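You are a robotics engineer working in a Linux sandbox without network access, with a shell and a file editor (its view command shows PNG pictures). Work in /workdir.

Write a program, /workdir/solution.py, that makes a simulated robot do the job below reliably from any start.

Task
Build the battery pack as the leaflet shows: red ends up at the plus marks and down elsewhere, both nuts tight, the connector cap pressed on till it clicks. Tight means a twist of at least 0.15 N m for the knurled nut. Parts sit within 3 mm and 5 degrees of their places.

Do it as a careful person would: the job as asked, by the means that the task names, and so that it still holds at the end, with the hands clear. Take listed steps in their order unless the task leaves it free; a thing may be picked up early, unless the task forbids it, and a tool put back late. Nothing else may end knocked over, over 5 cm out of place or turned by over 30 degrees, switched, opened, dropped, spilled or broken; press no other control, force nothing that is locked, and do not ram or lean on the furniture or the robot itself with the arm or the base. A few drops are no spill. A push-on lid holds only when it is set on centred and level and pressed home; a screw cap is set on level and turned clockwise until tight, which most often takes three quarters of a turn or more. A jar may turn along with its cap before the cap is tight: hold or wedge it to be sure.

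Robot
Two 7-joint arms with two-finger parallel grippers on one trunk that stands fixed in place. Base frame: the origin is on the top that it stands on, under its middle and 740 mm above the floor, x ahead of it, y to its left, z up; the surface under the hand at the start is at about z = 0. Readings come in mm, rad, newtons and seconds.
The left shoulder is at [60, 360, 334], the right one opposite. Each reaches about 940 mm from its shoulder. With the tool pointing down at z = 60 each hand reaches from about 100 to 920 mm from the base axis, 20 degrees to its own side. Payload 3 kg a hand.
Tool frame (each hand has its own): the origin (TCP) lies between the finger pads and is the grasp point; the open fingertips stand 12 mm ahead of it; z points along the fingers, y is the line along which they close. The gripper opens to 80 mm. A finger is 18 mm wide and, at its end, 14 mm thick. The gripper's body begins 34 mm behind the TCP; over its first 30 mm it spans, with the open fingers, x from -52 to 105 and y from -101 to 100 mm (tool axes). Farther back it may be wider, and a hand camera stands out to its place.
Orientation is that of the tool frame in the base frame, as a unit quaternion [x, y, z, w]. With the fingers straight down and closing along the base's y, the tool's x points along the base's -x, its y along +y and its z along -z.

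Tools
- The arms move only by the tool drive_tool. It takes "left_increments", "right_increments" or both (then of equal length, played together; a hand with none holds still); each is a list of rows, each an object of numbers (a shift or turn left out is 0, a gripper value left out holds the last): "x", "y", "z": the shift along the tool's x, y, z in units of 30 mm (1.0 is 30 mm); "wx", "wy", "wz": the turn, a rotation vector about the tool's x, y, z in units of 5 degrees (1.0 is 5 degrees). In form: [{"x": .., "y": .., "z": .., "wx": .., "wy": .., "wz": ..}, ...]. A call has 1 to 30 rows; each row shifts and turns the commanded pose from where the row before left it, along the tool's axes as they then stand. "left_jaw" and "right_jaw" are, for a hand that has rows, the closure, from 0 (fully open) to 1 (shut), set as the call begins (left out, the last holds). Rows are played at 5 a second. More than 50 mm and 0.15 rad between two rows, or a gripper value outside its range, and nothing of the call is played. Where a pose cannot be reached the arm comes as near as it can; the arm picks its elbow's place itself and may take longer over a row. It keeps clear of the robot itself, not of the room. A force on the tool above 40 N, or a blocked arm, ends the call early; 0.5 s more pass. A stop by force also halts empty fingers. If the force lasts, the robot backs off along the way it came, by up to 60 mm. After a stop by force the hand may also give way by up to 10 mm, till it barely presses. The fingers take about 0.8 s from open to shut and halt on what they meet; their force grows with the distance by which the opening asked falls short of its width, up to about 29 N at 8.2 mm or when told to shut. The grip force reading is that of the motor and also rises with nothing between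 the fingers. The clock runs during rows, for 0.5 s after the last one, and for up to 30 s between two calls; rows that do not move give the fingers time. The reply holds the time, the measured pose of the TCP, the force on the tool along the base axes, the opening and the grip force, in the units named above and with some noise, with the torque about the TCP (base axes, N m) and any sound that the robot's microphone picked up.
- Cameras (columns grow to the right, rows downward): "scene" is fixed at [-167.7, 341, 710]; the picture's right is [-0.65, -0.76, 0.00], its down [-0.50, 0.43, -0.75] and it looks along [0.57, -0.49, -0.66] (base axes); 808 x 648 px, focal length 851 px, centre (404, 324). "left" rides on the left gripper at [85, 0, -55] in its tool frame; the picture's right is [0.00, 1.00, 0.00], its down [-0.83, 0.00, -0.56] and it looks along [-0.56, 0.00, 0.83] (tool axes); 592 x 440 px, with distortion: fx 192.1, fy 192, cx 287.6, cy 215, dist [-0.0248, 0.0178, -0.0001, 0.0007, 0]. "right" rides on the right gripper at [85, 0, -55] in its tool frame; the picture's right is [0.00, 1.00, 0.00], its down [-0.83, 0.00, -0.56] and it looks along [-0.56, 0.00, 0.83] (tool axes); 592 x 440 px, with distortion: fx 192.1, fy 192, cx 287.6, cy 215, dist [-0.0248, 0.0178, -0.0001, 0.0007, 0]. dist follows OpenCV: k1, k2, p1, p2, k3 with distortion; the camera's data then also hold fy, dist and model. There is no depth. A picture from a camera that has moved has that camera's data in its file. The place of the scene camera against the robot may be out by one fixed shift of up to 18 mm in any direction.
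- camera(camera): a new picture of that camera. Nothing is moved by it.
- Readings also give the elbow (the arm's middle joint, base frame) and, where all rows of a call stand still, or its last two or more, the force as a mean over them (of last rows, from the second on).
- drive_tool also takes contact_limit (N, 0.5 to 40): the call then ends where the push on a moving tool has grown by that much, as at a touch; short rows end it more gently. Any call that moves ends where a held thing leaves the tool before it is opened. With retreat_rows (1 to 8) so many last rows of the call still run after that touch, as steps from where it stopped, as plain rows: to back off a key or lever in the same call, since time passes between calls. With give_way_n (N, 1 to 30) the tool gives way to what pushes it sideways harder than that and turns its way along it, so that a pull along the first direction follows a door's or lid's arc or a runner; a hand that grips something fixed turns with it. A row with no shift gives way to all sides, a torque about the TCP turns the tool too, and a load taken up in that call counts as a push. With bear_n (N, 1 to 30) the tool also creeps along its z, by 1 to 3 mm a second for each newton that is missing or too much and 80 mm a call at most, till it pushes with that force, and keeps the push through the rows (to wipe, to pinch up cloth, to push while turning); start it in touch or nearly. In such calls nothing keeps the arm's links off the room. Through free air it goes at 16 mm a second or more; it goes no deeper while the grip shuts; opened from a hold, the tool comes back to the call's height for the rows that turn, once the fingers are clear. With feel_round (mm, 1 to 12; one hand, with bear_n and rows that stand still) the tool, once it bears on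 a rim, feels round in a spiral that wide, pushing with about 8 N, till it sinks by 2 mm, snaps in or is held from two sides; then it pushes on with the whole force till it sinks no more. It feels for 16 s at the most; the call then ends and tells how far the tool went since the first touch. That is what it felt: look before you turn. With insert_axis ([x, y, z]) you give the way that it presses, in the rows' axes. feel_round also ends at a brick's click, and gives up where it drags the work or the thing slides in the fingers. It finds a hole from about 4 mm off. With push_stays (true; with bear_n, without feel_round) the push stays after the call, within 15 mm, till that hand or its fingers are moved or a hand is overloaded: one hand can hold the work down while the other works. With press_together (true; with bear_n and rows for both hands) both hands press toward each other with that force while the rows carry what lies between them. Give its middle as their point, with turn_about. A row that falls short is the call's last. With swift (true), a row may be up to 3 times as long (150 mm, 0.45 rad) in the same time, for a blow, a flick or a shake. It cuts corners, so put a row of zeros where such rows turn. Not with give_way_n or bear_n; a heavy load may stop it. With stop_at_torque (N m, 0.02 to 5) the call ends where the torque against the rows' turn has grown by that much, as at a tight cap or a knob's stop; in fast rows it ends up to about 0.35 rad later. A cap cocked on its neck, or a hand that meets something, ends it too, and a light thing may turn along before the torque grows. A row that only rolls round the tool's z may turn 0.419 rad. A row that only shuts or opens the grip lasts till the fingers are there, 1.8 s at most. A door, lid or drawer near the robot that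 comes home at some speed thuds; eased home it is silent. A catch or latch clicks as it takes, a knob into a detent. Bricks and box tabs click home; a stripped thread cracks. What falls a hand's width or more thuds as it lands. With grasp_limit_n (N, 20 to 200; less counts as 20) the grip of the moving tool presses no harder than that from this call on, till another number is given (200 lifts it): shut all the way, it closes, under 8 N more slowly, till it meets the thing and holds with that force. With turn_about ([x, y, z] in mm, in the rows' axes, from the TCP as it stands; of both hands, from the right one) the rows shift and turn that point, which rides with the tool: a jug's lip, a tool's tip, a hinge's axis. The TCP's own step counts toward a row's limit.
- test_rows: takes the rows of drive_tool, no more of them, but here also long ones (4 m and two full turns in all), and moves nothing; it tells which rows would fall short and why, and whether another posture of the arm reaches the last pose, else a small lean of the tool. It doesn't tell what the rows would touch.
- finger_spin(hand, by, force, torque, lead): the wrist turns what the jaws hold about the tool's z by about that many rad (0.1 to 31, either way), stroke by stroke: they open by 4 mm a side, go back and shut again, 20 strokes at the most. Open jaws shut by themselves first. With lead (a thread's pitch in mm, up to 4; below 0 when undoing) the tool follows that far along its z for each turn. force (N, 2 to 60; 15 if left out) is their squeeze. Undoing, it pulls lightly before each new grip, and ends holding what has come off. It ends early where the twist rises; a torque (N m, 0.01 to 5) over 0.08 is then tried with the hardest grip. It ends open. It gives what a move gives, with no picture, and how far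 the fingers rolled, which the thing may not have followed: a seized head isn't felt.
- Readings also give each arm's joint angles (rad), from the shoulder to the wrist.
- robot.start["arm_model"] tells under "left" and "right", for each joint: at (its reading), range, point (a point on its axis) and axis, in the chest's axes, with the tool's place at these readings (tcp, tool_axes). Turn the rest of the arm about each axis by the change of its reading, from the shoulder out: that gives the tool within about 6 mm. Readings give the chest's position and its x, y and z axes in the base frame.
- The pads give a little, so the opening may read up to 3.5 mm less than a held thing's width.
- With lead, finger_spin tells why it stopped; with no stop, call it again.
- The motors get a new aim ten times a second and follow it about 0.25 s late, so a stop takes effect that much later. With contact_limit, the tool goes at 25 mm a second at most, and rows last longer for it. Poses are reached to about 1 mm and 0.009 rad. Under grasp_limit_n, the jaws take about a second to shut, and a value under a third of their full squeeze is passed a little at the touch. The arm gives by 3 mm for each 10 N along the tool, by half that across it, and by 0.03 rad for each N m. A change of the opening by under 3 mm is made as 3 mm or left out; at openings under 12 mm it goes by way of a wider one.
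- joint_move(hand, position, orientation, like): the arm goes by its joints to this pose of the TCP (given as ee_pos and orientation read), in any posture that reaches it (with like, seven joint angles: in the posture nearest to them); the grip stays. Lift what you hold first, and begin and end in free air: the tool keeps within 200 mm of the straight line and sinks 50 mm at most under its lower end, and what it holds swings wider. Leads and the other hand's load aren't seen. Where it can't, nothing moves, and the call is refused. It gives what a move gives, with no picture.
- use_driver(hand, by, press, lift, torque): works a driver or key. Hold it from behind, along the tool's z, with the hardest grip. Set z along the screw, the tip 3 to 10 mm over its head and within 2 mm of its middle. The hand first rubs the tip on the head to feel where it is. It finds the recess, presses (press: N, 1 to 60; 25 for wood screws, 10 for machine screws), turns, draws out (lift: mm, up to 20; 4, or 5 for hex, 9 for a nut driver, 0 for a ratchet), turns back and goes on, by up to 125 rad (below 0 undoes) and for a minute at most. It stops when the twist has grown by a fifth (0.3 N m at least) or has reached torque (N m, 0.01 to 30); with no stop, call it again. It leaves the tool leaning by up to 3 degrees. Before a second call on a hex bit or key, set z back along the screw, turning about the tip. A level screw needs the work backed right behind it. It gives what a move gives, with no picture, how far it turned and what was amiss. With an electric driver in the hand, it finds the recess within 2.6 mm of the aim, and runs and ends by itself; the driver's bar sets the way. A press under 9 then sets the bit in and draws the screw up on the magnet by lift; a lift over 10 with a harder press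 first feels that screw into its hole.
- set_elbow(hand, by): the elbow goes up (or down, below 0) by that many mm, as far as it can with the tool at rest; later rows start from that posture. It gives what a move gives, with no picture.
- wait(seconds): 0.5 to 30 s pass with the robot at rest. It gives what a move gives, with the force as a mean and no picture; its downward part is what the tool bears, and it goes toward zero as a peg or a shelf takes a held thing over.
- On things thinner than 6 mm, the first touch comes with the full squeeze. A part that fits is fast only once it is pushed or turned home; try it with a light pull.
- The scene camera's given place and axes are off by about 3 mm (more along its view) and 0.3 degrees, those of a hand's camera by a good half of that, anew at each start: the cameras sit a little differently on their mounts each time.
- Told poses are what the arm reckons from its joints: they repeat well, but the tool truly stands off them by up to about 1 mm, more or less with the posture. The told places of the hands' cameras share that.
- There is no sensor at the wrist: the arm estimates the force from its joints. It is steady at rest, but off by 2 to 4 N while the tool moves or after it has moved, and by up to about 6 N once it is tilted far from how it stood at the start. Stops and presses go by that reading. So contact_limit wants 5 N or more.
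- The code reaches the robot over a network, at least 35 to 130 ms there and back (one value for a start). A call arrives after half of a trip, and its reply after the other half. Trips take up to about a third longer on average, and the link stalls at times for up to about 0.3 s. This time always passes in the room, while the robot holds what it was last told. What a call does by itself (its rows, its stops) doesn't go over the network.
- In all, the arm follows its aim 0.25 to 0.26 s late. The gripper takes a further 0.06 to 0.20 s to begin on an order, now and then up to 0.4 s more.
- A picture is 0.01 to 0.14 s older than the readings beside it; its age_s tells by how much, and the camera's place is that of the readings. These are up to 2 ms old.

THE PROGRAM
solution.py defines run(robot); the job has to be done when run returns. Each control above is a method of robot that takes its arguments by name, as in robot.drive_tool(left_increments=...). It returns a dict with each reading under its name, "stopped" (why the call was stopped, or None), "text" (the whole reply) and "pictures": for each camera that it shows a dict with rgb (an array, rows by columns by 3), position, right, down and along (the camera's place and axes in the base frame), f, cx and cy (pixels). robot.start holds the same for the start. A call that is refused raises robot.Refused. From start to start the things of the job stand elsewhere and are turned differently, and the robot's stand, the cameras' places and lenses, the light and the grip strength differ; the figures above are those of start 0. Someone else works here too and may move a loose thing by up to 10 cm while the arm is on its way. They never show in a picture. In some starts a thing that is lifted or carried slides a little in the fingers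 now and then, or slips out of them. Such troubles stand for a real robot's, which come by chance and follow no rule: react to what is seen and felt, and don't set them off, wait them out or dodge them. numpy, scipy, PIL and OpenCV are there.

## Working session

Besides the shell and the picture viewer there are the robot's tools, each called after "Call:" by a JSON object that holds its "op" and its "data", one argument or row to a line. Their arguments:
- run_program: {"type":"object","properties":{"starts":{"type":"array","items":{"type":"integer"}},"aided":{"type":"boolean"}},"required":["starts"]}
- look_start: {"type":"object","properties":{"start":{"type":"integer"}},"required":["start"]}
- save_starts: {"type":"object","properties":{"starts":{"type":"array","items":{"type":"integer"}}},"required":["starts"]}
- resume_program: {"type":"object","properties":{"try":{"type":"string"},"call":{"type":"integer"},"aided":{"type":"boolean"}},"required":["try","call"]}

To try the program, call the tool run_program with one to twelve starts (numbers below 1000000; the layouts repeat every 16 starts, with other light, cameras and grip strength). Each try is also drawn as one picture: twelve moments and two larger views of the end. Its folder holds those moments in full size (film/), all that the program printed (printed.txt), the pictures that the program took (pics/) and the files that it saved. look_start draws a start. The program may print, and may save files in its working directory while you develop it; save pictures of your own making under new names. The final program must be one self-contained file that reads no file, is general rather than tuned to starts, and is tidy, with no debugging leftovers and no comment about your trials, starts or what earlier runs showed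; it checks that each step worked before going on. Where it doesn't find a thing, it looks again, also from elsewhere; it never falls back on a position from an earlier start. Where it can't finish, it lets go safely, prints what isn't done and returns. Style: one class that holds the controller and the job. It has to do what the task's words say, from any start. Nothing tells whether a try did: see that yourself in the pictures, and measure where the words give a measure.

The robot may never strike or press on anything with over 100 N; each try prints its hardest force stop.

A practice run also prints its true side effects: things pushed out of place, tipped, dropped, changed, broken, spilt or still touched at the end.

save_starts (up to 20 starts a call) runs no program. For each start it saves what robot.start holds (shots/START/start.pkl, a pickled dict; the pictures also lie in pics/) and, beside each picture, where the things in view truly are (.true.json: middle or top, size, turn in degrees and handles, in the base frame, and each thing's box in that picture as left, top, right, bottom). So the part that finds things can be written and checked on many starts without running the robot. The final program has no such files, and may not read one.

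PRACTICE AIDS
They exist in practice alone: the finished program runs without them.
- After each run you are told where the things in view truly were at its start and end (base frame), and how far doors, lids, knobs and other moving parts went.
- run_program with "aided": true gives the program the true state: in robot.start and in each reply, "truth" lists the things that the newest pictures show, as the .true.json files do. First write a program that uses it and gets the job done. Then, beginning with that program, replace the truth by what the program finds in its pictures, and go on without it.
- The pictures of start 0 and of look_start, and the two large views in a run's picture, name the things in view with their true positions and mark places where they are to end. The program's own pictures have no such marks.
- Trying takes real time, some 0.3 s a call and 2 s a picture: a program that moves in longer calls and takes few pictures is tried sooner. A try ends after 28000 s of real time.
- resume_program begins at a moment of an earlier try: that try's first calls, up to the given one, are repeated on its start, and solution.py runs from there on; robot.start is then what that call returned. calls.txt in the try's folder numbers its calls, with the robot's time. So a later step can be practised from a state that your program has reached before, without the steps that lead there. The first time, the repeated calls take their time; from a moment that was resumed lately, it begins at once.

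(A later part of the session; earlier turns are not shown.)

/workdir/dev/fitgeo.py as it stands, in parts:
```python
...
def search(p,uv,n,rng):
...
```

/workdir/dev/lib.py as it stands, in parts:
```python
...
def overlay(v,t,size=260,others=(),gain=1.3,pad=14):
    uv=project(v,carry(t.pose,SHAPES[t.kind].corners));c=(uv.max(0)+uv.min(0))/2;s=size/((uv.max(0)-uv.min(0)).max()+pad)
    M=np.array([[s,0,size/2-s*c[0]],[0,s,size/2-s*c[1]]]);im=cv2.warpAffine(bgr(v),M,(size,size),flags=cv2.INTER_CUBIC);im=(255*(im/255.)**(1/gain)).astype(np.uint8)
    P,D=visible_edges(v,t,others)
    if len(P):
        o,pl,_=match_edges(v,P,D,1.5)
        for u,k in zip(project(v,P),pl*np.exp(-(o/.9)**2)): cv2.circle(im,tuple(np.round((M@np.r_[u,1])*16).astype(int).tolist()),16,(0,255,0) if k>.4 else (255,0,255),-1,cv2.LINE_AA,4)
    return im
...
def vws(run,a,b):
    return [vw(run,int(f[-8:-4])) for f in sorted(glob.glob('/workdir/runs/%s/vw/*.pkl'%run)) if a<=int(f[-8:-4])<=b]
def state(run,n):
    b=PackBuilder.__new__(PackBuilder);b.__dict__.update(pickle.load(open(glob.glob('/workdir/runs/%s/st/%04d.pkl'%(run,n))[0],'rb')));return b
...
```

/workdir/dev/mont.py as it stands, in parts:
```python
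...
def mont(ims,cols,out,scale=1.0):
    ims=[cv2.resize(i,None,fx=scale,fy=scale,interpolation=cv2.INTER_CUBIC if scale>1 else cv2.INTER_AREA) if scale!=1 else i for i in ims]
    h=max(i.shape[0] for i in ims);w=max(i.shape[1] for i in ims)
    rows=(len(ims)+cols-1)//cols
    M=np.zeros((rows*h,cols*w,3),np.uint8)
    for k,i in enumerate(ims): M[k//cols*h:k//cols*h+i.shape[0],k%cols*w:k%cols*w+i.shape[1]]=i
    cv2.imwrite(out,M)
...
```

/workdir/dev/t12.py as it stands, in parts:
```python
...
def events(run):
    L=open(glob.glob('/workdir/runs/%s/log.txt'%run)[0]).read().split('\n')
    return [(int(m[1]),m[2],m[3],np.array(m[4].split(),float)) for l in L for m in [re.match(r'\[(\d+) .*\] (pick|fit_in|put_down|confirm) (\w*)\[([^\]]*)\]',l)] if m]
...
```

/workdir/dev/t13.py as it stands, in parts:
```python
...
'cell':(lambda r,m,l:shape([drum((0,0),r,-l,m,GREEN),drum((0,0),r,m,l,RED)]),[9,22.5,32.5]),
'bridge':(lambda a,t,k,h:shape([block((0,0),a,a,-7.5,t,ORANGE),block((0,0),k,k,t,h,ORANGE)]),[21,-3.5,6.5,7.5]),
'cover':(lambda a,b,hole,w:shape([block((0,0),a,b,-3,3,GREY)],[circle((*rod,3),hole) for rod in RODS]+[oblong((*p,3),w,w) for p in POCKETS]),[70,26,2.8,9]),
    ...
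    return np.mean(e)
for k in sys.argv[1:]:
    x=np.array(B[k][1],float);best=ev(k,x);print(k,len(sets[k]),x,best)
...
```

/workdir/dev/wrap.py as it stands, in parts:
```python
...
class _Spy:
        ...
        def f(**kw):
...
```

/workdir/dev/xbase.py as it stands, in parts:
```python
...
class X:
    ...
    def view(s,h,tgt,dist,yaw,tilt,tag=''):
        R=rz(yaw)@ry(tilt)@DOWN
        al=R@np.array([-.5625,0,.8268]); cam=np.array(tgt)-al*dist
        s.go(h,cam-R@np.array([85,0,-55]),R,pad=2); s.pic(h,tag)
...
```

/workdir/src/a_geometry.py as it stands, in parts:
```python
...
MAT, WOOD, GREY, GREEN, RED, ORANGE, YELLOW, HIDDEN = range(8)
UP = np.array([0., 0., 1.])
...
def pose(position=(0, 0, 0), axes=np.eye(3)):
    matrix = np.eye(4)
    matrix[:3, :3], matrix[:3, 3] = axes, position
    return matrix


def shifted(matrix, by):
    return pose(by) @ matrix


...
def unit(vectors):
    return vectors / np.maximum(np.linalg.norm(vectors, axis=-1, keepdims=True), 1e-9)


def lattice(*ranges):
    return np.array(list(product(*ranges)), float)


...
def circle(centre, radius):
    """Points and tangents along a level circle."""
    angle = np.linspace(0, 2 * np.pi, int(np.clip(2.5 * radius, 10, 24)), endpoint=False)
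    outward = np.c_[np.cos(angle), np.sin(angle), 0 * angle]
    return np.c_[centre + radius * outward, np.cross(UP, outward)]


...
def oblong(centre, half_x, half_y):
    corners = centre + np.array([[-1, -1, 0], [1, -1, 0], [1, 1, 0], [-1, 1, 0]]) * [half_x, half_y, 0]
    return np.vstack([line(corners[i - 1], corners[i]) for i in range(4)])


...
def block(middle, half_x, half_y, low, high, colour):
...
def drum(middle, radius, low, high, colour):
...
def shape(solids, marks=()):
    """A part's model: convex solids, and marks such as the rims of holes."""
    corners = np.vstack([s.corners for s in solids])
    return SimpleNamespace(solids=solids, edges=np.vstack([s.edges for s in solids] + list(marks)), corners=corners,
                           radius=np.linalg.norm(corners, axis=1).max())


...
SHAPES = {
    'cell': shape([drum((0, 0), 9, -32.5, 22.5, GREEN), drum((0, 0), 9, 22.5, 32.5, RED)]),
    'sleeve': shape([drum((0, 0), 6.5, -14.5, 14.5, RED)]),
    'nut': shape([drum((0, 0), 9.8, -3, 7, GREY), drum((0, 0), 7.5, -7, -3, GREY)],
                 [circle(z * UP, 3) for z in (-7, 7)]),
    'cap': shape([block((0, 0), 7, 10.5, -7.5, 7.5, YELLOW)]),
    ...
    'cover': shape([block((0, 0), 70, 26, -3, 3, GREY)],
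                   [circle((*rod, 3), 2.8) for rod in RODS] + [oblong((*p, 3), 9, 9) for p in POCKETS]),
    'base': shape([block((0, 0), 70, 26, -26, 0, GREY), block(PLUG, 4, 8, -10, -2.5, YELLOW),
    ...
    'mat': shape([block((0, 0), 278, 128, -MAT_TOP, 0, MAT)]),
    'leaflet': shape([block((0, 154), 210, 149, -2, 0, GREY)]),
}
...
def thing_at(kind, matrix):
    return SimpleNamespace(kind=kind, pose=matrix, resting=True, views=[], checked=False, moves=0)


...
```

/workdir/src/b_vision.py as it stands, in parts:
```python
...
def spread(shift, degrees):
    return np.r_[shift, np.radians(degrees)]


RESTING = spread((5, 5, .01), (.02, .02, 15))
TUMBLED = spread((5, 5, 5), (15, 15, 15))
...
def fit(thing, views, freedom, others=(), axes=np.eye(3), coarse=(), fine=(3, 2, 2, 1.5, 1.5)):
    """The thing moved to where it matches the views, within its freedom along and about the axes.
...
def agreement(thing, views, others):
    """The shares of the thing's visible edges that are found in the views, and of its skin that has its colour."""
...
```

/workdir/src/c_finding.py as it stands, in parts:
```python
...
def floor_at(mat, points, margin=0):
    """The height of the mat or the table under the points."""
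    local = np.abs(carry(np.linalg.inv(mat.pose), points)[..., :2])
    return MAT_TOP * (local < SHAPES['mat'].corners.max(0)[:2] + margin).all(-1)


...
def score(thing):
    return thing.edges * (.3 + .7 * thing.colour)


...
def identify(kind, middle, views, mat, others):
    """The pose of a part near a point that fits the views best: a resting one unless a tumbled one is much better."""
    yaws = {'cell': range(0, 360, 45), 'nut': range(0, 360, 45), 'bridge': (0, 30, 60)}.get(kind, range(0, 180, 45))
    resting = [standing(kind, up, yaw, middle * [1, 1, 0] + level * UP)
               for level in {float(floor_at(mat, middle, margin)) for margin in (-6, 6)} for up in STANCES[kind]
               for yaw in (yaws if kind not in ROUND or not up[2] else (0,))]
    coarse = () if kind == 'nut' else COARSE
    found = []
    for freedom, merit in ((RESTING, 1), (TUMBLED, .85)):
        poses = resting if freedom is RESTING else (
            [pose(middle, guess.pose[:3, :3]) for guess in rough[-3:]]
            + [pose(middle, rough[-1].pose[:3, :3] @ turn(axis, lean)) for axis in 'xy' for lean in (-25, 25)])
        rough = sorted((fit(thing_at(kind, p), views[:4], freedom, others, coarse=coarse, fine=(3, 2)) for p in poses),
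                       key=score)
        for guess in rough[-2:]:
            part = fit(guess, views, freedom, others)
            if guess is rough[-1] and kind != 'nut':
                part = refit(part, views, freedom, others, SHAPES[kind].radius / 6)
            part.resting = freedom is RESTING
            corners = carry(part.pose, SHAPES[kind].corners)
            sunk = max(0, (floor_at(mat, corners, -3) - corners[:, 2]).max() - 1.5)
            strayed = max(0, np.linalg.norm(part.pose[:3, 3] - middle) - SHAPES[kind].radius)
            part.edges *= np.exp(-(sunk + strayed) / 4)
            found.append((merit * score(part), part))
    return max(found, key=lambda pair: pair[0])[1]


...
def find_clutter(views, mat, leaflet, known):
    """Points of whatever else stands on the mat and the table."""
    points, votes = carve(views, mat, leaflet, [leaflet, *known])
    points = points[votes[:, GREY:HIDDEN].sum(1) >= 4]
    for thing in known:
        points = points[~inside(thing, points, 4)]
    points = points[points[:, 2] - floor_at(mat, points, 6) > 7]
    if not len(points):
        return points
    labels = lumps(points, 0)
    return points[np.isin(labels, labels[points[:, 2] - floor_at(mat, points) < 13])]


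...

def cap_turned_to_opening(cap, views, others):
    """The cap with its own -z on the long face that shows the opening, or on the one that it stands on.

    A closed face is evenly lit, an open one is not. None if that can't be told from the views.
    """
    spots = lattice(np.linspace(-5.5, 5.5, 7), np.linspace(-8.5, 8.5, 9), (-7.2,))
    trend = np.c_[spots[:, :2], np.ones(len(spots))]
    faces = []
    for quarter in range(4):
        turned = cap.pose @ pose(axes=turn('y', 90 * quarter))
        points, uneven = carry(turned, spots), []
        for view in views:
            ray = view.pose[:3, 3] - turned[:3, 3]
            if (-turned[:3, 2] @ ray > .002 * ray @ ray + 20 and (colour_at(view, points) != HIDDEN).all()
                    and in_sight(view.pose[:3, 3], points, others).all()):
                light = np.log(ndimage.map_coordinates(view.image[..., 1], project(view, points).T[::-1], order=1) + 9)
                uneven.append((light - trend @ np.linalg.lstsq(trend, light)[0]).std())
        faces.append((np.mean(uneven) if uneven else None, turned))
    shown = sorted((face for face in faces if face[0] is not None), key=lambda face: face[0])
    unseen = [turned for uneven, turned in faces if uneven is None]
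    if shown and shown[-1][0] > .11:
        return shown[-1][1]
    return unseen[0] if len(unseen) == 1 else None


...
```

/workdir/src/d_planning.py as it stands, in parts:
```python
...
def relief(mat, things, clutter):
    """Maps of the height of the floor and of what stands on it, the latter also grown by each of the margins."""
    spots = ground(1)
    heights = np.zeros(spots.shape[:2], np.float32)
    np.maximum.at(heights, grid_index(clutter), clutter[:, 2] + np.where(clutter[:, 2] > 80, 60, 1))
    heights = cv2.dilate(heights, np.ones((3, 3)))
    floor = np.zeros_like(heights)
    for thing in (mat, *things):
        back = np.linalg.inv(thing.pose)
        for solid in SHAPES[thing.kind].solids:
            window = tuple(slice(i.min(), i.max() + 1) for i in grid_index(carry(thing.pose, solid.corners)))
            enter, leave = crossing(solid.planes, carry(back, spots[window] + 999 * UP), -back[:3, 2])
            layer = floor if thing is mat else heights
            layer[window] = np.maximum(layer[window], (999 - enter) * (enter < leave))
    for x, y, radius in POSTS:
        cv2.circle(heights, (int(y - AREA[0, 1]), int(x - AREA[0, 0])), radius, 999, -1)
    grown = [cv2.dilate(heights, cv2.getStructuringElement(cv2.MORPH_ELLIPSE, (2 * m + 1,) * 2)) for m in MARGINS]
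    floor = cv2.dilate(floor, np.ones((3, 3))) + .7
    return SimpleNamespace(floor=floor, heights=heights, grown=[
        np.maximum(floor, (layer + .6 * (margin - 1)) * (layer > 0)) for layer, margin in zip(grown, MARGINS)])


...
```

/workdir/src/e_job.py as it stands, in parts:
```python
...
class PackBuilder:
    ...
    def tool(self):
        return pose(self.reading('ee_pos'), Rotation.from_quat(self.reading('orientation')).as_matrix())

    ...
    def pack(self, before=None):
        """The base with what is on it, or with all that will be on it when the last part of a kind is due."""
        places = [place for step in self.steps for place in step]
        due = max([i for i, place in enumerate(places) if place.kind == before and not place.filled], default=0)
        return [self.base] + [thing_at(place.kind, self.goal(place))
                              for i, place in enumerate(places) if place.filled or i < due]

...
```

View /workdir/v/a.png

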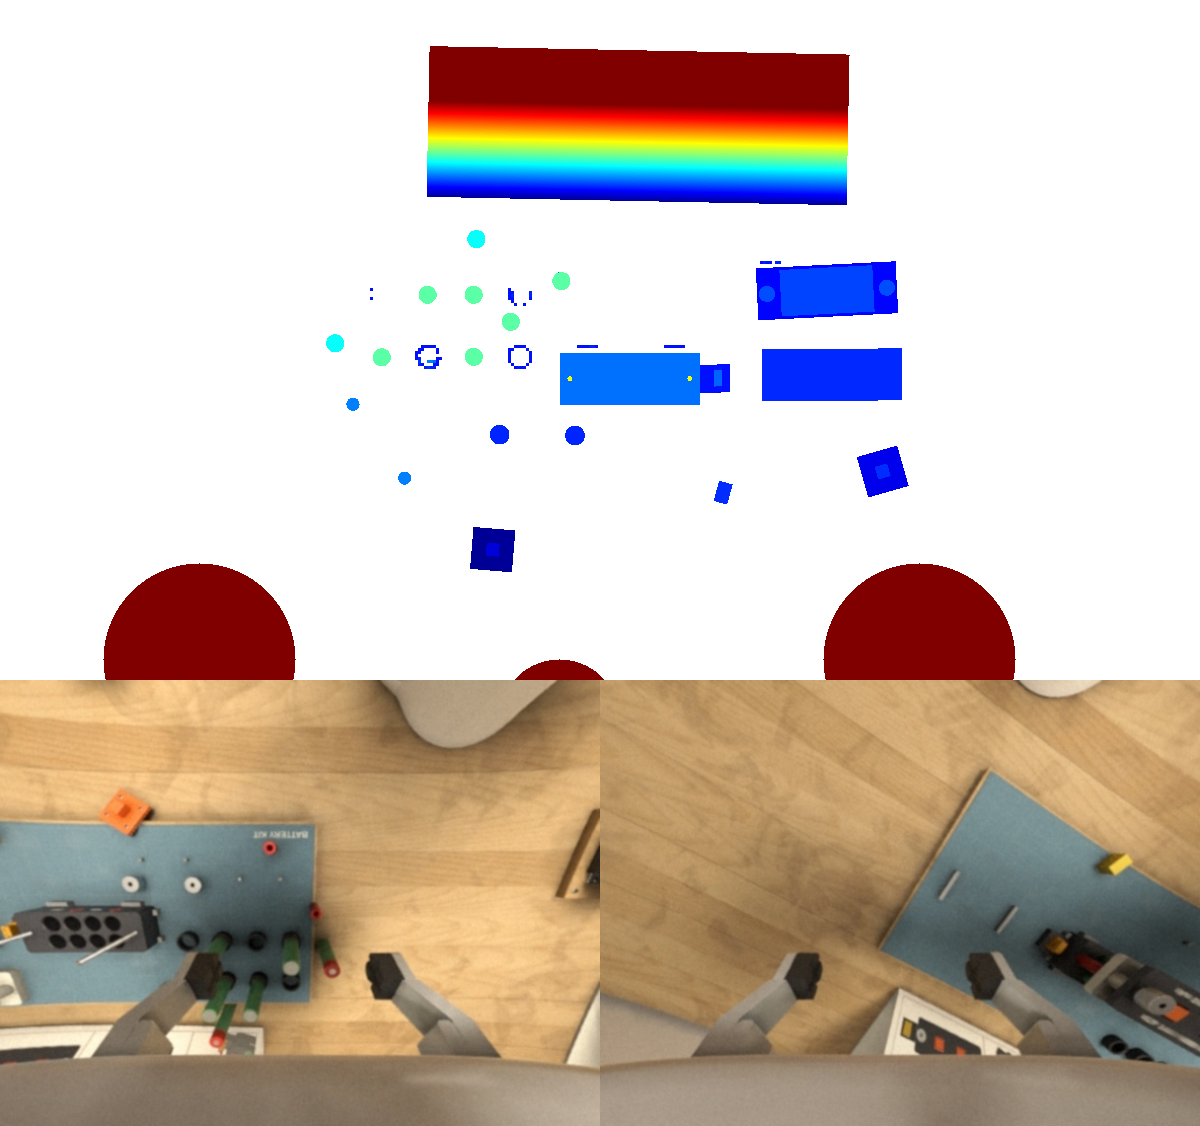

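```bash
cd /workdir; cat > dev/ed.py <<'E'
def edit(p,*pairs):
    p='/workdir/src/'+p;s=open(p).read()
    for a,b in pairs:
        assert s.count(a)==1,(s.count(a),a)
        s=s.replace(a,b)
    open(p,'w').write(s)
def method(p,name,new,indent='    '):
    import re
    p='/workdir/src/'+p;s=open(p).read()
    m=re.search(r'^%sdef %s\(.*?(?=^%s(def |# -)|^\S|\Z)'%(indent,name,indent) if indent else r'^def %s\(.*?(?=^[^\s)]|\Z)'%name,s,re.S|re.M)
    if not indent:
        a=re.search(r'^def %s\('%name,s,re.M).start();m2=re.search(r'^[^\s]',s[a+4:],re.M|re.S);m2=re.search(r'\n(?=[^\s])',s[a:]);b=a+m2.end() if m2 else len(s)
    else: a,b=m.span()
    old=s[a:b];tail=old[len(old.rstrip('\n')):]
    open(p,'w').write(s[:a]+(new.strip('\n')+tail if new else '')+s[b:])
E
cd dev; python - <<'E'
from ed import *
edit('a_geometry.py',("drum((0, 0), 6.5, -14.5, 14.5, RED)","drum((0, 0), 6.25, -14.3, 14.3, RED)"),
("drum((0, 0), 7.5, -7, -3, GREY)],\n                 [circle(z * UP, 3) for z in (-7, 7)]","drum((0, 0), 6.3, -7, -3, GREY)],\n                 [circle(z * UP, 2.4) for z in (-7, 7)]"),
("oblong((*p, 3), 9, 9)","oblong((*p, 3), 8.5, 8.5)"),
("""    'leaflet': shape(""","""    'holders': shape([drum(ring, 13, 0, 10, GREY) for ring in lattice((-248, -202, -156, -110), (22, 84))]
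                     + [drum(peg, 2.5, 0, 8, GREY) for peg in ((-235, -62), (-185, -62), (-120, -85), (-65, -85))]
                     + [block((rail, 4), 3, 21, 0, 8, GREY) for rail in (159, 249)]),
    'leaflet': shape("""))
edit('d_planning.py',("for thing in (mat, *things):","for thing in (mat, thing_at('holders', mat.pose), *things):"),("clutter[:, 2] > 80, 60, 1)","clutter[:, 2] > 80, 80, 1)"))
edit('c_finding.py',("""            sunk = max(0, (floor_at(mat, corners, -3) - corners[:, 2]).max() - 1.5)
""","""            height = (corners[:, 2] - floor_at(mat, corners, -3)).min()
"""),("np.exp(-(sunk + strayed) / 4)","np.exp(-(max(0, -1.5 - height, height - 22) + strayed) / 4)"),
("points = points[votes[:, GREY:HIDDEN].sum(1) >= 4]","points = points[(votes[:, GREY:HIDDEN].sum(1) >= 4) | (floor_at(mat, points, 110) == 0)]"),
('''def cap_turned_to_opening(''','''def in_fingers(part, view, tool, others):
    """The pose of a held part as the view shows it.

    One view tells little about distance, so that is left as it was unless the part has plainly slid.
    """
    axes, lean = tool[:3, :3], 3 if SHAPES[part.kind].radius > 30 else .02
    seen = max((fit(thing_at(part.kind, shifted(part.pose, axes @ start)), [view], spread((3, 1, 3), (lean,) * 3),
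                    others, axes, fine=(4, 3, 2, 2, 1.5)) for start in lattice((-3.5, 0, 3.5), (0,), (-3.5, 0, 3.5))),
               key=score)
    shift, ray = (seen.pose - part.pose)[:3, 3], unit((part.pose - view.pose)[:3, 3])
    if np.linalg.norm(np.cross(shift, ray)) > 1.5 or abs(shift @ ray) > 2.8:
        return seen.pose
    return shifted(seen.pose, -(shift @ ray) * ray)


def cap_turned_to_opening('''))
E
cat > t14.py <<'E'
from t12 import *
for run in sys.argv[1:]:
    S=sorted(int(f[-8:-4]) for f in glob.glob('/workdir/runs/%s/st/*'%run))
    for v in vws(run,0,9999):
        if v.held is None: continue
        k=v.held.kind;M=v.tool@v.held.held
        T=[t for t in v.truth if t['name'].endswith(k)]
        b=state(run,max(s for s in S if s<=v.n))
        t=min(T,key=lambda t:np.linalg.norm(t['centre']-M[:3,3]))['centre'] if T else M[:3,3]*np.nan
        E=in_fingers(thing_at(k,M),v,v.tool,b.pack());R=v.tool[:3,:3]
        print(run[-2:],v.n,k,'true',(t-M[:3,3])@R,'est',(E-M)[:3,3]@R,Rotation.from_matrix(E[:3,:3]@M[:3,:3].T).as_rotvec(degrees=True)@R,'%.2f'%agreement(thing_at(k,E),[v],b.pack())[0])
E
python t14.py 021_start1 021_start3
```

```text
t1 129 cell true [-0.62 -0.45 -0.31] est [-0.34  0.18 -0.33] [ 0.02 -0.67 -0.  ] 0.64
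t1 194 cell true [ 0.53  0.38 -0.  ] est [-0.4   0.33 -0.39] [-0.2  -0.58  0.01] 0.64
t1 223 cell true [-0.61 -0.94  0.2 ] est [-2.91  0.72  1.48] [0.46 2.48 0.01] 0.64
t1 252 cell true [-0.03 -0.37 -0.  ] est [ 4.95 -0.1   3.22] [ 0.33 -1.78  0.  ] 0.67
t1 277 cell true [-0.92 -1.13 -0.3 ] est [-0.18  0.47 -0.17] [ 0.39 -0.26 -0.  ] 0.64
t1 301 cell true [-0.64 -0.82 -0.1 ] est [ 3.97 -0.27 -2.5 ] [ 0.51  3.2  -0.01] 0.76
t1 372 cell true [ 0.08 -0.41  0.4 ] est [0.07 0.31 0.06] [0.5  3.67 0.  ] 0.52
t1 422 cell true [-0.78  0.76  0.13] est [-2.28  0.42  1.74] [-0.5   3.44  0.51] 0.77
t1 444 cell true [-0.01  0.92  0.1 ] est [0.86 0.86 0.8 ] [-0.46  0.99 -0.  ] 0.47
t1 473 sleeve true [-1.01  0.05  0.1 ] est [-0.07 -0.49 -0.08] [ 0. -0.  0.] 0.65
t1 504 sleeve true [-0.11 -0.4   0.5 ] est [ 0.16 -0.29  0.19] [-0.  0. -0.] 0.58
t1 530 collar true [-0.49 -0.61 -0.37] est [ 0.05 -0.67  0.08] [0.57 0.24 0.13] 0.57
t1 560 bridge true [ 1.19 -0.26  2.9 ] est [1.79 0.99 2.82] [-0.57  4.93 -0.74] 0.63
t1 594 bridge true [-0.53 -0.4   0.3 ] est [-0.18 -0.53 -0.21] [-0.01 -2.7   0.63] 0.47
t1 625 cover true [-0.31 -0.11  0.03] est [-0.27  0.32 -0.4 ] [ 0.03 -0.12 -0.05] 0.67
t1 682 nut true [ 0.71 -0.06 -1.1 ] est [-0.28  0.68 -0.39] [ 0.  0. -0.] 0.64
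t1 708 nut true [ 0.02  0.25 -1.13] est [ 2.81  0.33 -2.52] [ 0. -0.  0.] 0.51
t1 810 nut true [ 2.27 -0.21  0.2 ] est [0.29 0.41 0.38] [-0.  0.  0.] 0.57
t3 398 bridge true [ 0.83  0.62 -0.89] est [-0.21 -0.11 -0.25] [-0.87 -2.67 -1.01] 0.65
t3 589 cell true [-1.48  0.27 -0.42] est [-0.18  0.15 -0.17] [ 0.44 -0.09  0.01] 0.68
t3 770 cell true [-0.64  0.02 -0.21] est [-0.47 -0.03 -0.45] [ 0.98 -1.02  0.01] 0.72
t3 950 cell true [ 0.81 -0.15 -0.01] est [ 0.35 -0.41  0.33] [-0.11  1.05 -0.  ] 0.68
t3 1128 cell true [0.27 0.57 0.2 ] est [0.43 0.04 0.41] [ 0.42  3.27 -0.01] 0.75
t3 1311 cell true [-0.59 -0.71  0.2 ] est [ 0.03 -0.19  0.03] [ 0.81 -0.5   0.  ] 0.70
t3 1494 cell true [ 0.41 -0.31 -0.22] est [-0.33 -0.3  -0.31] [-0.31 -0.91 -0.  ] 0.68
t3 1674 cell true [ 0.3  -0.02 -0.3 ] est [-0.12 -0.36 -0.12] [-0.23  1.24 -0.  ] 0.66
t3 1851 cell true [ 0.23 -0.12  0.2 ] est [ 5.07 -0.12  2.86] [ 0.49 -2.89 -0.  ] 0.67
t3 2168 sleeve true [0.42 0.25 0.2 ] est [-0.09 -0.41 -0.11] [-0. -0. -0.] 0.61
t3 2356 sleeve true [ 0.95 -0.48 -0.  ] est [-0.05 -0.8  -0.05] [ 0.  0. -0.] 0.64
t3 2536 collar true [-0.69  0.35  3.87] est [-0.03  0.68  3.1 ] [ 0.27  0.48 -0.03] 0.54
t3 2713 bridge true [ 0.57 -0.16  0.2 ] est [ 1.6  -0.56  1.43] [-0.2  -0.36 -0.43] 0.52
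t3 2739 bridge true [-1.74 -0.03  3.8 ] est [-2.96  0.2   3.99] [ 0.22 -3.71 -0.13] 0.66
t3 2768 bridge true [ 0.09 -0.78 -0.51] est [-0.13  0.34 -0.16] [ 0.28 -1.51 -0.1 ] 0.44
t3 2800 cover true [-3.71  0.16  0.38] est [-3.8   0.03  0.62] [ 0.58  0.27 -0.03] 0.66
t3 2822 nut true [ 0.91  0.51 -0.59] est [-0.26 -0.09 -0.36] [ 0. -0. -0.] 0.60
t3 2849 nut true [ 0.11  0.53 -0.6 ] est [-0.1  -0.14 -0.14] [-0.  0. -0.] 0.69
t3 2874 cap true [nan nan nan] est [-3.32 -0.   -3.16] [-0. -0.  0.] 0.19
```

```bash
cd /workdir/dev; cat > t14.py <<'E'
from t12 import *
def cands(part, view, tool, others):
    axes, lean = tool[:3, :3], 3 if SHAPES[part.kind].radius > 40 else .02
    ray = unit((part.pose - view.pose)[:3, 3])
    ax=np.c_[np.cross(axes[:,1],ray),axes[:,1],ray]
    firm=fit(part,[view],spread((3,1,.02),(lean,)*3),others,ax,fine=(2,1.5,1.5))
    seen = max((fit(thing_at(part.kind, shifted(part.pose, axes @ start)), [view], spread((3, 1, 3), (lean,) * 3),
                    others, axes, fine=(3, 2, 2, 1.5)) for start in lattice((-3, 0, 3), (0,), (-3, 0, 3))), key=score)
    return firm,seen
ims=[]
for run in sys.argv[1:]:
    S=sorted(int(f[-8:-4]) for f in glob.glob('/workdir/runs/%s/st/*'%run))
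    for v in vws(run,0,9999):
        if v.held is None: continue
        k=v.held.kind;M=v.tool@v.held.held
        T=[t for t in v.truth if t['name'].endswith(k)]
        b=state(run,max(s for s in S if s<=v.n))
        t=min(T,key=lambda t:np.linalg.norm(t['centre']-M[:3,3]))['centre'] if T else M[:3,3]*np.nan
        F,E=cands(thing_at(k,M),v,v.tool,b.pack());R=v.tool[:3,:3]
        print(run[-2:],'%4d %-6s'%(v.n,k),'true',((t-M[:3,3])@R).round(1),'firm',((F.pose-M)[:3,3]@R).round(1),'%.2f %.2f'%(F.edges,F.colour),'slid',((E.pose-M)[:3,3]@R).round(1),'%.2f %.2f'%(E.edges,E.colour),'ratio %.2f'%(score(E)/score(F)))
        if k in('cap','bridge') or v.n in(708,810): ims.append(overlay(v,F,260,pad=40,gain=1.7))
mont(ims,5,'/workdir/v/a.png')
E
python t14.py 021_start1 021_start3
```

```text
t1  129 cell   true [-0.6 -0.4 -0.3] firm [-0.2  0.2 -0.2] 0.61 0.90 slid [-0.8  0.2  0.3] 0.62 0.93 ratio 1.03
t1  194 cell   true [ 0.5  0.4 -0. ] firm [-0.2  0.2 -0.2] 0.64 0.89 slid [-0.4  0.2 -0.1] 0.64 0.89 ratio 1.01
t1  223 cell   true [-0.6 -0.9  0.2] firm [-0.4  0.4 -0.4] 0.62 0.79 slid [ 0.2  0.4 -0.7] 0.62 0.79 ratio 1.00
t1  252 cell   true [-0.  -0.4 -0. ] firm [-0.1  0.2 -0.1] 0.57 0.85 slid [ 4.1 -0.1 -6.3] 0.65 0.73 ratio 1.04
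t1  277 cell   true [-0.9 -1.1 -0.3] firm [-0.2  0.5 -0.2] 0.65 0.94 slid [ 0.1  0.5 -0.4] 0.65 0.94 ratio 1.00
t1  301 cell   true [-0.6 -0.8 -0.1] firm [-0.4  0.2 -0.4] 0.63 0.95 slid [-0.3  0.2 -0.4] 0.63 0.95 ratio 1.00
t1  372 cell   true [ 0.1 -0.4  0.4] firm [-0.1  0.3 -0.1] 0.61 0.83 slid [-1.1  0.4  0.6] 0.64 0.75 ratio 0.98
t1  422 cell   true [-0.8  0.8  0.1] firm [0.3 0.4 0.3] 0.43 0.90 slid [-1.6  0.7  0.2] 0.71 0.90 ratio 1.67
t1  444 cell   true [-0.   0.9  0.1] firm [-0.   0.2 -0. ] 0.36 0.88 slid [ 1.8  0.8 -2.1] 0.49 0.82 ratio 1.32
t1  473 sleeve true [-1.   0.1  0.1] firm [ 0.  -0.4  0. ] 0.64 0.92 slid [-1.5 -0.5  1.1] 0.71 0.92 ratio 1.11
t1  504 sleeve true [-0.1 -0.4  0.5] firm [ 0.1 -0.3  0.1] 0.56 0.93 slid [-0.9 -0.3  1.1] 0.62 0.93 ratio 1.10
t1  530 collar true [-0.5 -0.6 -0.4] firm [ 0.  -0.3  0.1] 0.47 0.91 slid [-0.  -0.7  0.1] 0.58 0.91 ratio 1.23
t1  560 bridge true [ 1.2 -0.3  2.9] firm [-0.4  0.3 -0.5] 0.43 0.64 slid [-1.4  0.3  4.4] 0.65 0.82 ratio 1.75
t1  594 bridge true [-0.5 -0.4  0.3] firm [-0.1  0.  -0.1] 0.51 0.73 slid [-1.3 -0.4  1.1] 0.56 0.83 ratio 1.18
t1  625 cover  true [-0.3 -0.1  0. ] firm [-0.3  0.3 -0.4] 0.66 0.75 slid [-0.3  0.3 -0.3] 0.67 0.75 ratio 1.01
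t1  682 nut    true [ 0.7 -0.1 -1.1] firm [-0.2  0.5 -0.3] 0.61 0.89 slid [ 0.4  0.6 -0.9] 0.64 0.89 ratio 1.05
t1  708 nut    true [ 0.   0.3 -1.1] firm [-0.1  0.1 -0.2] 0.42 0.80 slid [ 2.5  0.3 -2.2] 0.51 0.80 ratio 1.23
t1  810 nut    true [ 2.3 -0.2  0.2] firm [0.2 0.4 0.3] 0.58 0.80 slid [-0.3  0.4  0.8] 0.57 0.80 ratio 1.00
t3  398 bridge true [ 0.8  0.6 -0.9] firm [ 0.2 -0.2  0.3] 0.55 0.64 slid [ 0.4 -0.2  0.2] 0.56 0.64 ratio 1.00
t3  589 cell   true [-1.5  0.3 -0.4] firm [-0.2  0.2 -0.2] 0.64 0.93 slid [-0.4  0.1  0.1] 0.65 0.93 ratio 1.00
t3  770 cell   true [-0.6  0.  -0.2] firm [-0.4 -0.  -0.3] 0.64 0.95 slid [ 0.4 -0.1 -0.9] 0.64 0.95 ratio 1.00
t3  950 cell   true [ 0.8 -0.1 -0. ] firm [ 0.4 -0.4  0.4] 0.67 0.90 slid [ 0.6 -0.4  0.1] 0.68 0.90 ratio 1.02
t3 1128 cell   true [0.3 0.6 0.2] firm [0.1 0.  0.1] 0.67 0.82 slid [-0.9  0.   1.4] 0.73 0.82 ratio 1.09
t3 1311 cell   true [-0.6 -0.7  0.2] firm [ 0.1 -0.2  0.1] 0.65 0.95 slid [-0.6 -0.3  0.7] 0.67 0.95 ratio 1.02
t3 1494 cell   true [ 0.4 -0.3 -0.2] firm [-0.2 -0.2 -0.2] 0.64 0.95 slid [-0.6 -0.4  0.1] 0.65 0.95 ratio 1.01
t3 1674 cell   true [ 0.3 -0.  -0.3] firm [-0.  -0.3 -0. ] 0.69 0.90 slid [-0.1 -0.3  0.1] 0.70 0.90 ratio 1.00
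t3 1851 cell   true [ 0.2 -0.1  0.2] firm [-0.1 -0.1 -0.1] 0.63 0.84 slid [ 3.6 -0.3  3.5] 0.65 0.95 ratio 1.12
t3 2168 sleeve true [0.4 0.3 0.2] firm [-0.1 -0.4 -0.1] 0.61 0.93 slid [-0.5 -0.4  0.2] 0.62 0.93 ratio 1.02
t3 2356 sleeve true [ 1.  -0.5 -0. ] firm [-0.  -0.7 -0. ] 0.64 0.92 slid [-0.6 -0.7  0.4] 0.67 0.93 ratio 1.04
t3 2536 collar true [-0.7  0.3  3.9] firm [ 0.1 -0.4  0.2] 0.27 0.91 slid [0.  0.3 2.9] 0.45 0.86 ratio 1.61
t3 2713 bridge true [ 0.6 -0.2  0.2] firm [-0.2 -0.1 -0.3] 0.48 0.73 slid [ 1.6 -0.6  1.5] 0.52 0.80 ratio 1.15
t3 2739 bridge true [-1.7 -0.   3.8] firm [0.1 0.1 0.2] 0.41 0.80 slid [-2.2 -0.4  2.7] 0.56 0.80 ratio 1.36
t3 2768 bridge true [ 0.1 -0.8 -0.5] firm [-0.1 -0.1 -0.2] 0.54 0.82 slid [-1.   0.2  0.7] 0.55 0.82 ratio 1.03
t3 2800 cover  true [-3.7  0.2  0.4] firm [0.1 0.1 0.2] 0.34 0.75 slid [-3.8  0.   0.7] 0.66 0.75 ratio 1.93
t3 2822 nut    true [ 0.9  0.5 -0.6] firm [-0.2 -0.1 -0.3] 0.60 0.91 slid [-0.7 -0.1 -0. ] 0.60 0.91 ratio 1.01
t3 2849 nut    true [ 0.1  0.5 -0.6] firm [-0.1 -0.1 -0.1] 0.69 0.86 slid [-0.6 -0.1  0.2] 0.70 0.86 ratio 1.01
t3 2874 cap    true [nan nan nan] firm [0. 0. 0.] 0.00 0.00 slid [-2.8 -0.  -2.7] 0.18 0.00 ratio inf/workdir/dev/t14.py:20: RuntimeWarning: divide by zero encountered in scalar divide
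  print(run[-2:],'%4d %-6s'%(v.n,k),'true',((t-M[:3,3])@R).round(1),'firm',((F.pose-M)[:3,3]@R).round(1),'%.2f %.2f'%(F.edges,F.colour),'slid',((E.pose-M)[:3,3]@R).round(1),'%.2f %.2f'%(E.edges,E.colour),'ratio %.2f'%(score(E)/score(F)))
```

View /workdir/v/a.png

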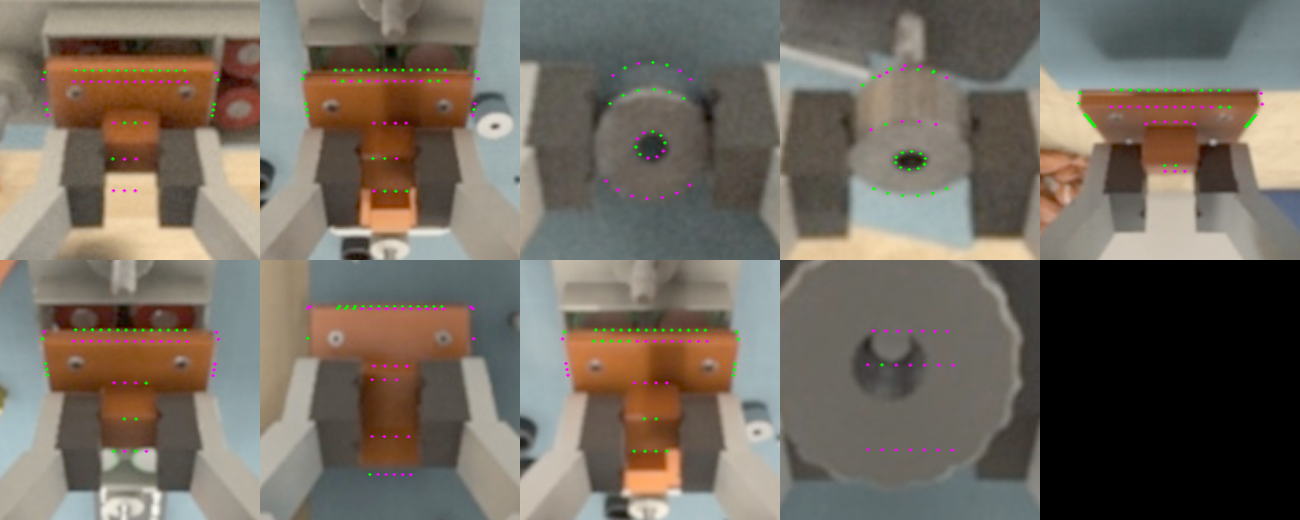

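```bash
cd /workdir/dev; python - <<'E'
s=open('t13.py').read()
s=s.replace("'bridge':(lambda a,t,k,h:shape([block((0,0),a,a,-7.5,t,ORANGE),block((0,0),k,k,t,h,ORANGE)]),[21,-3.5,6.5,7.5])","'bridge':(lambda a,t,k,h,p,r:shape([block((0,0),a,a,-7.5,t,ORANGE),block((0,0),k,k,t,h,ORANGE)],[circle((x,y,t),r) for x in(-p,p) for y in(-p,p)]),[21,-3.5,6.5,7.5,float(sys.argv[2]),1.8])").replace("for k in sys.argv[1:]","for k in sys.argv[1:2]")
open('t13.py','w').write(s)
E
export OMP_NUM_THREADS=1; python t13.py bridge 13 & python t13.py bridge 14.5; wait; python - <<'E'
from t12 import *
ims=[]
for run in('021_start1','021_start3'):
    S=sorted(int(f[-8:-4]) for f in glob.glob('/workdir/runs/%s/st/*'%run))
    for n,w,k,p in events(run):
        if w=='pick' and k=='bridge':
            b=state(run,max(s for s in S if s<=n));part=min(b.parts,key=lambda q:np.linalg.norm(q.pose[:3,3]-p));V=[v for v in vws(run,n,n+30) if v.held is None][:2]
            f=fit(part,V,RESTING if part.resting else TUMBLED);ims+=[overlay(v,f,300) for v in V]
mont(ims[:8],4,'/workdir/v/a.png')
E
```

```text
bridge 5 [21.  -3.5  6.5  7.5 14.5  1.8] 0.37517755233726746
  -> [20.8 -2.9  6.7  7.1 13.7  1.4] 0.4178471703869855
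bridge 5 [21.  -3.5  6.5  7.5 13.   1.8] 0.3881728501207714
  -> [20.8 -2.6  6.7  7.1 13.4  1.9] 0.430277875481326
```

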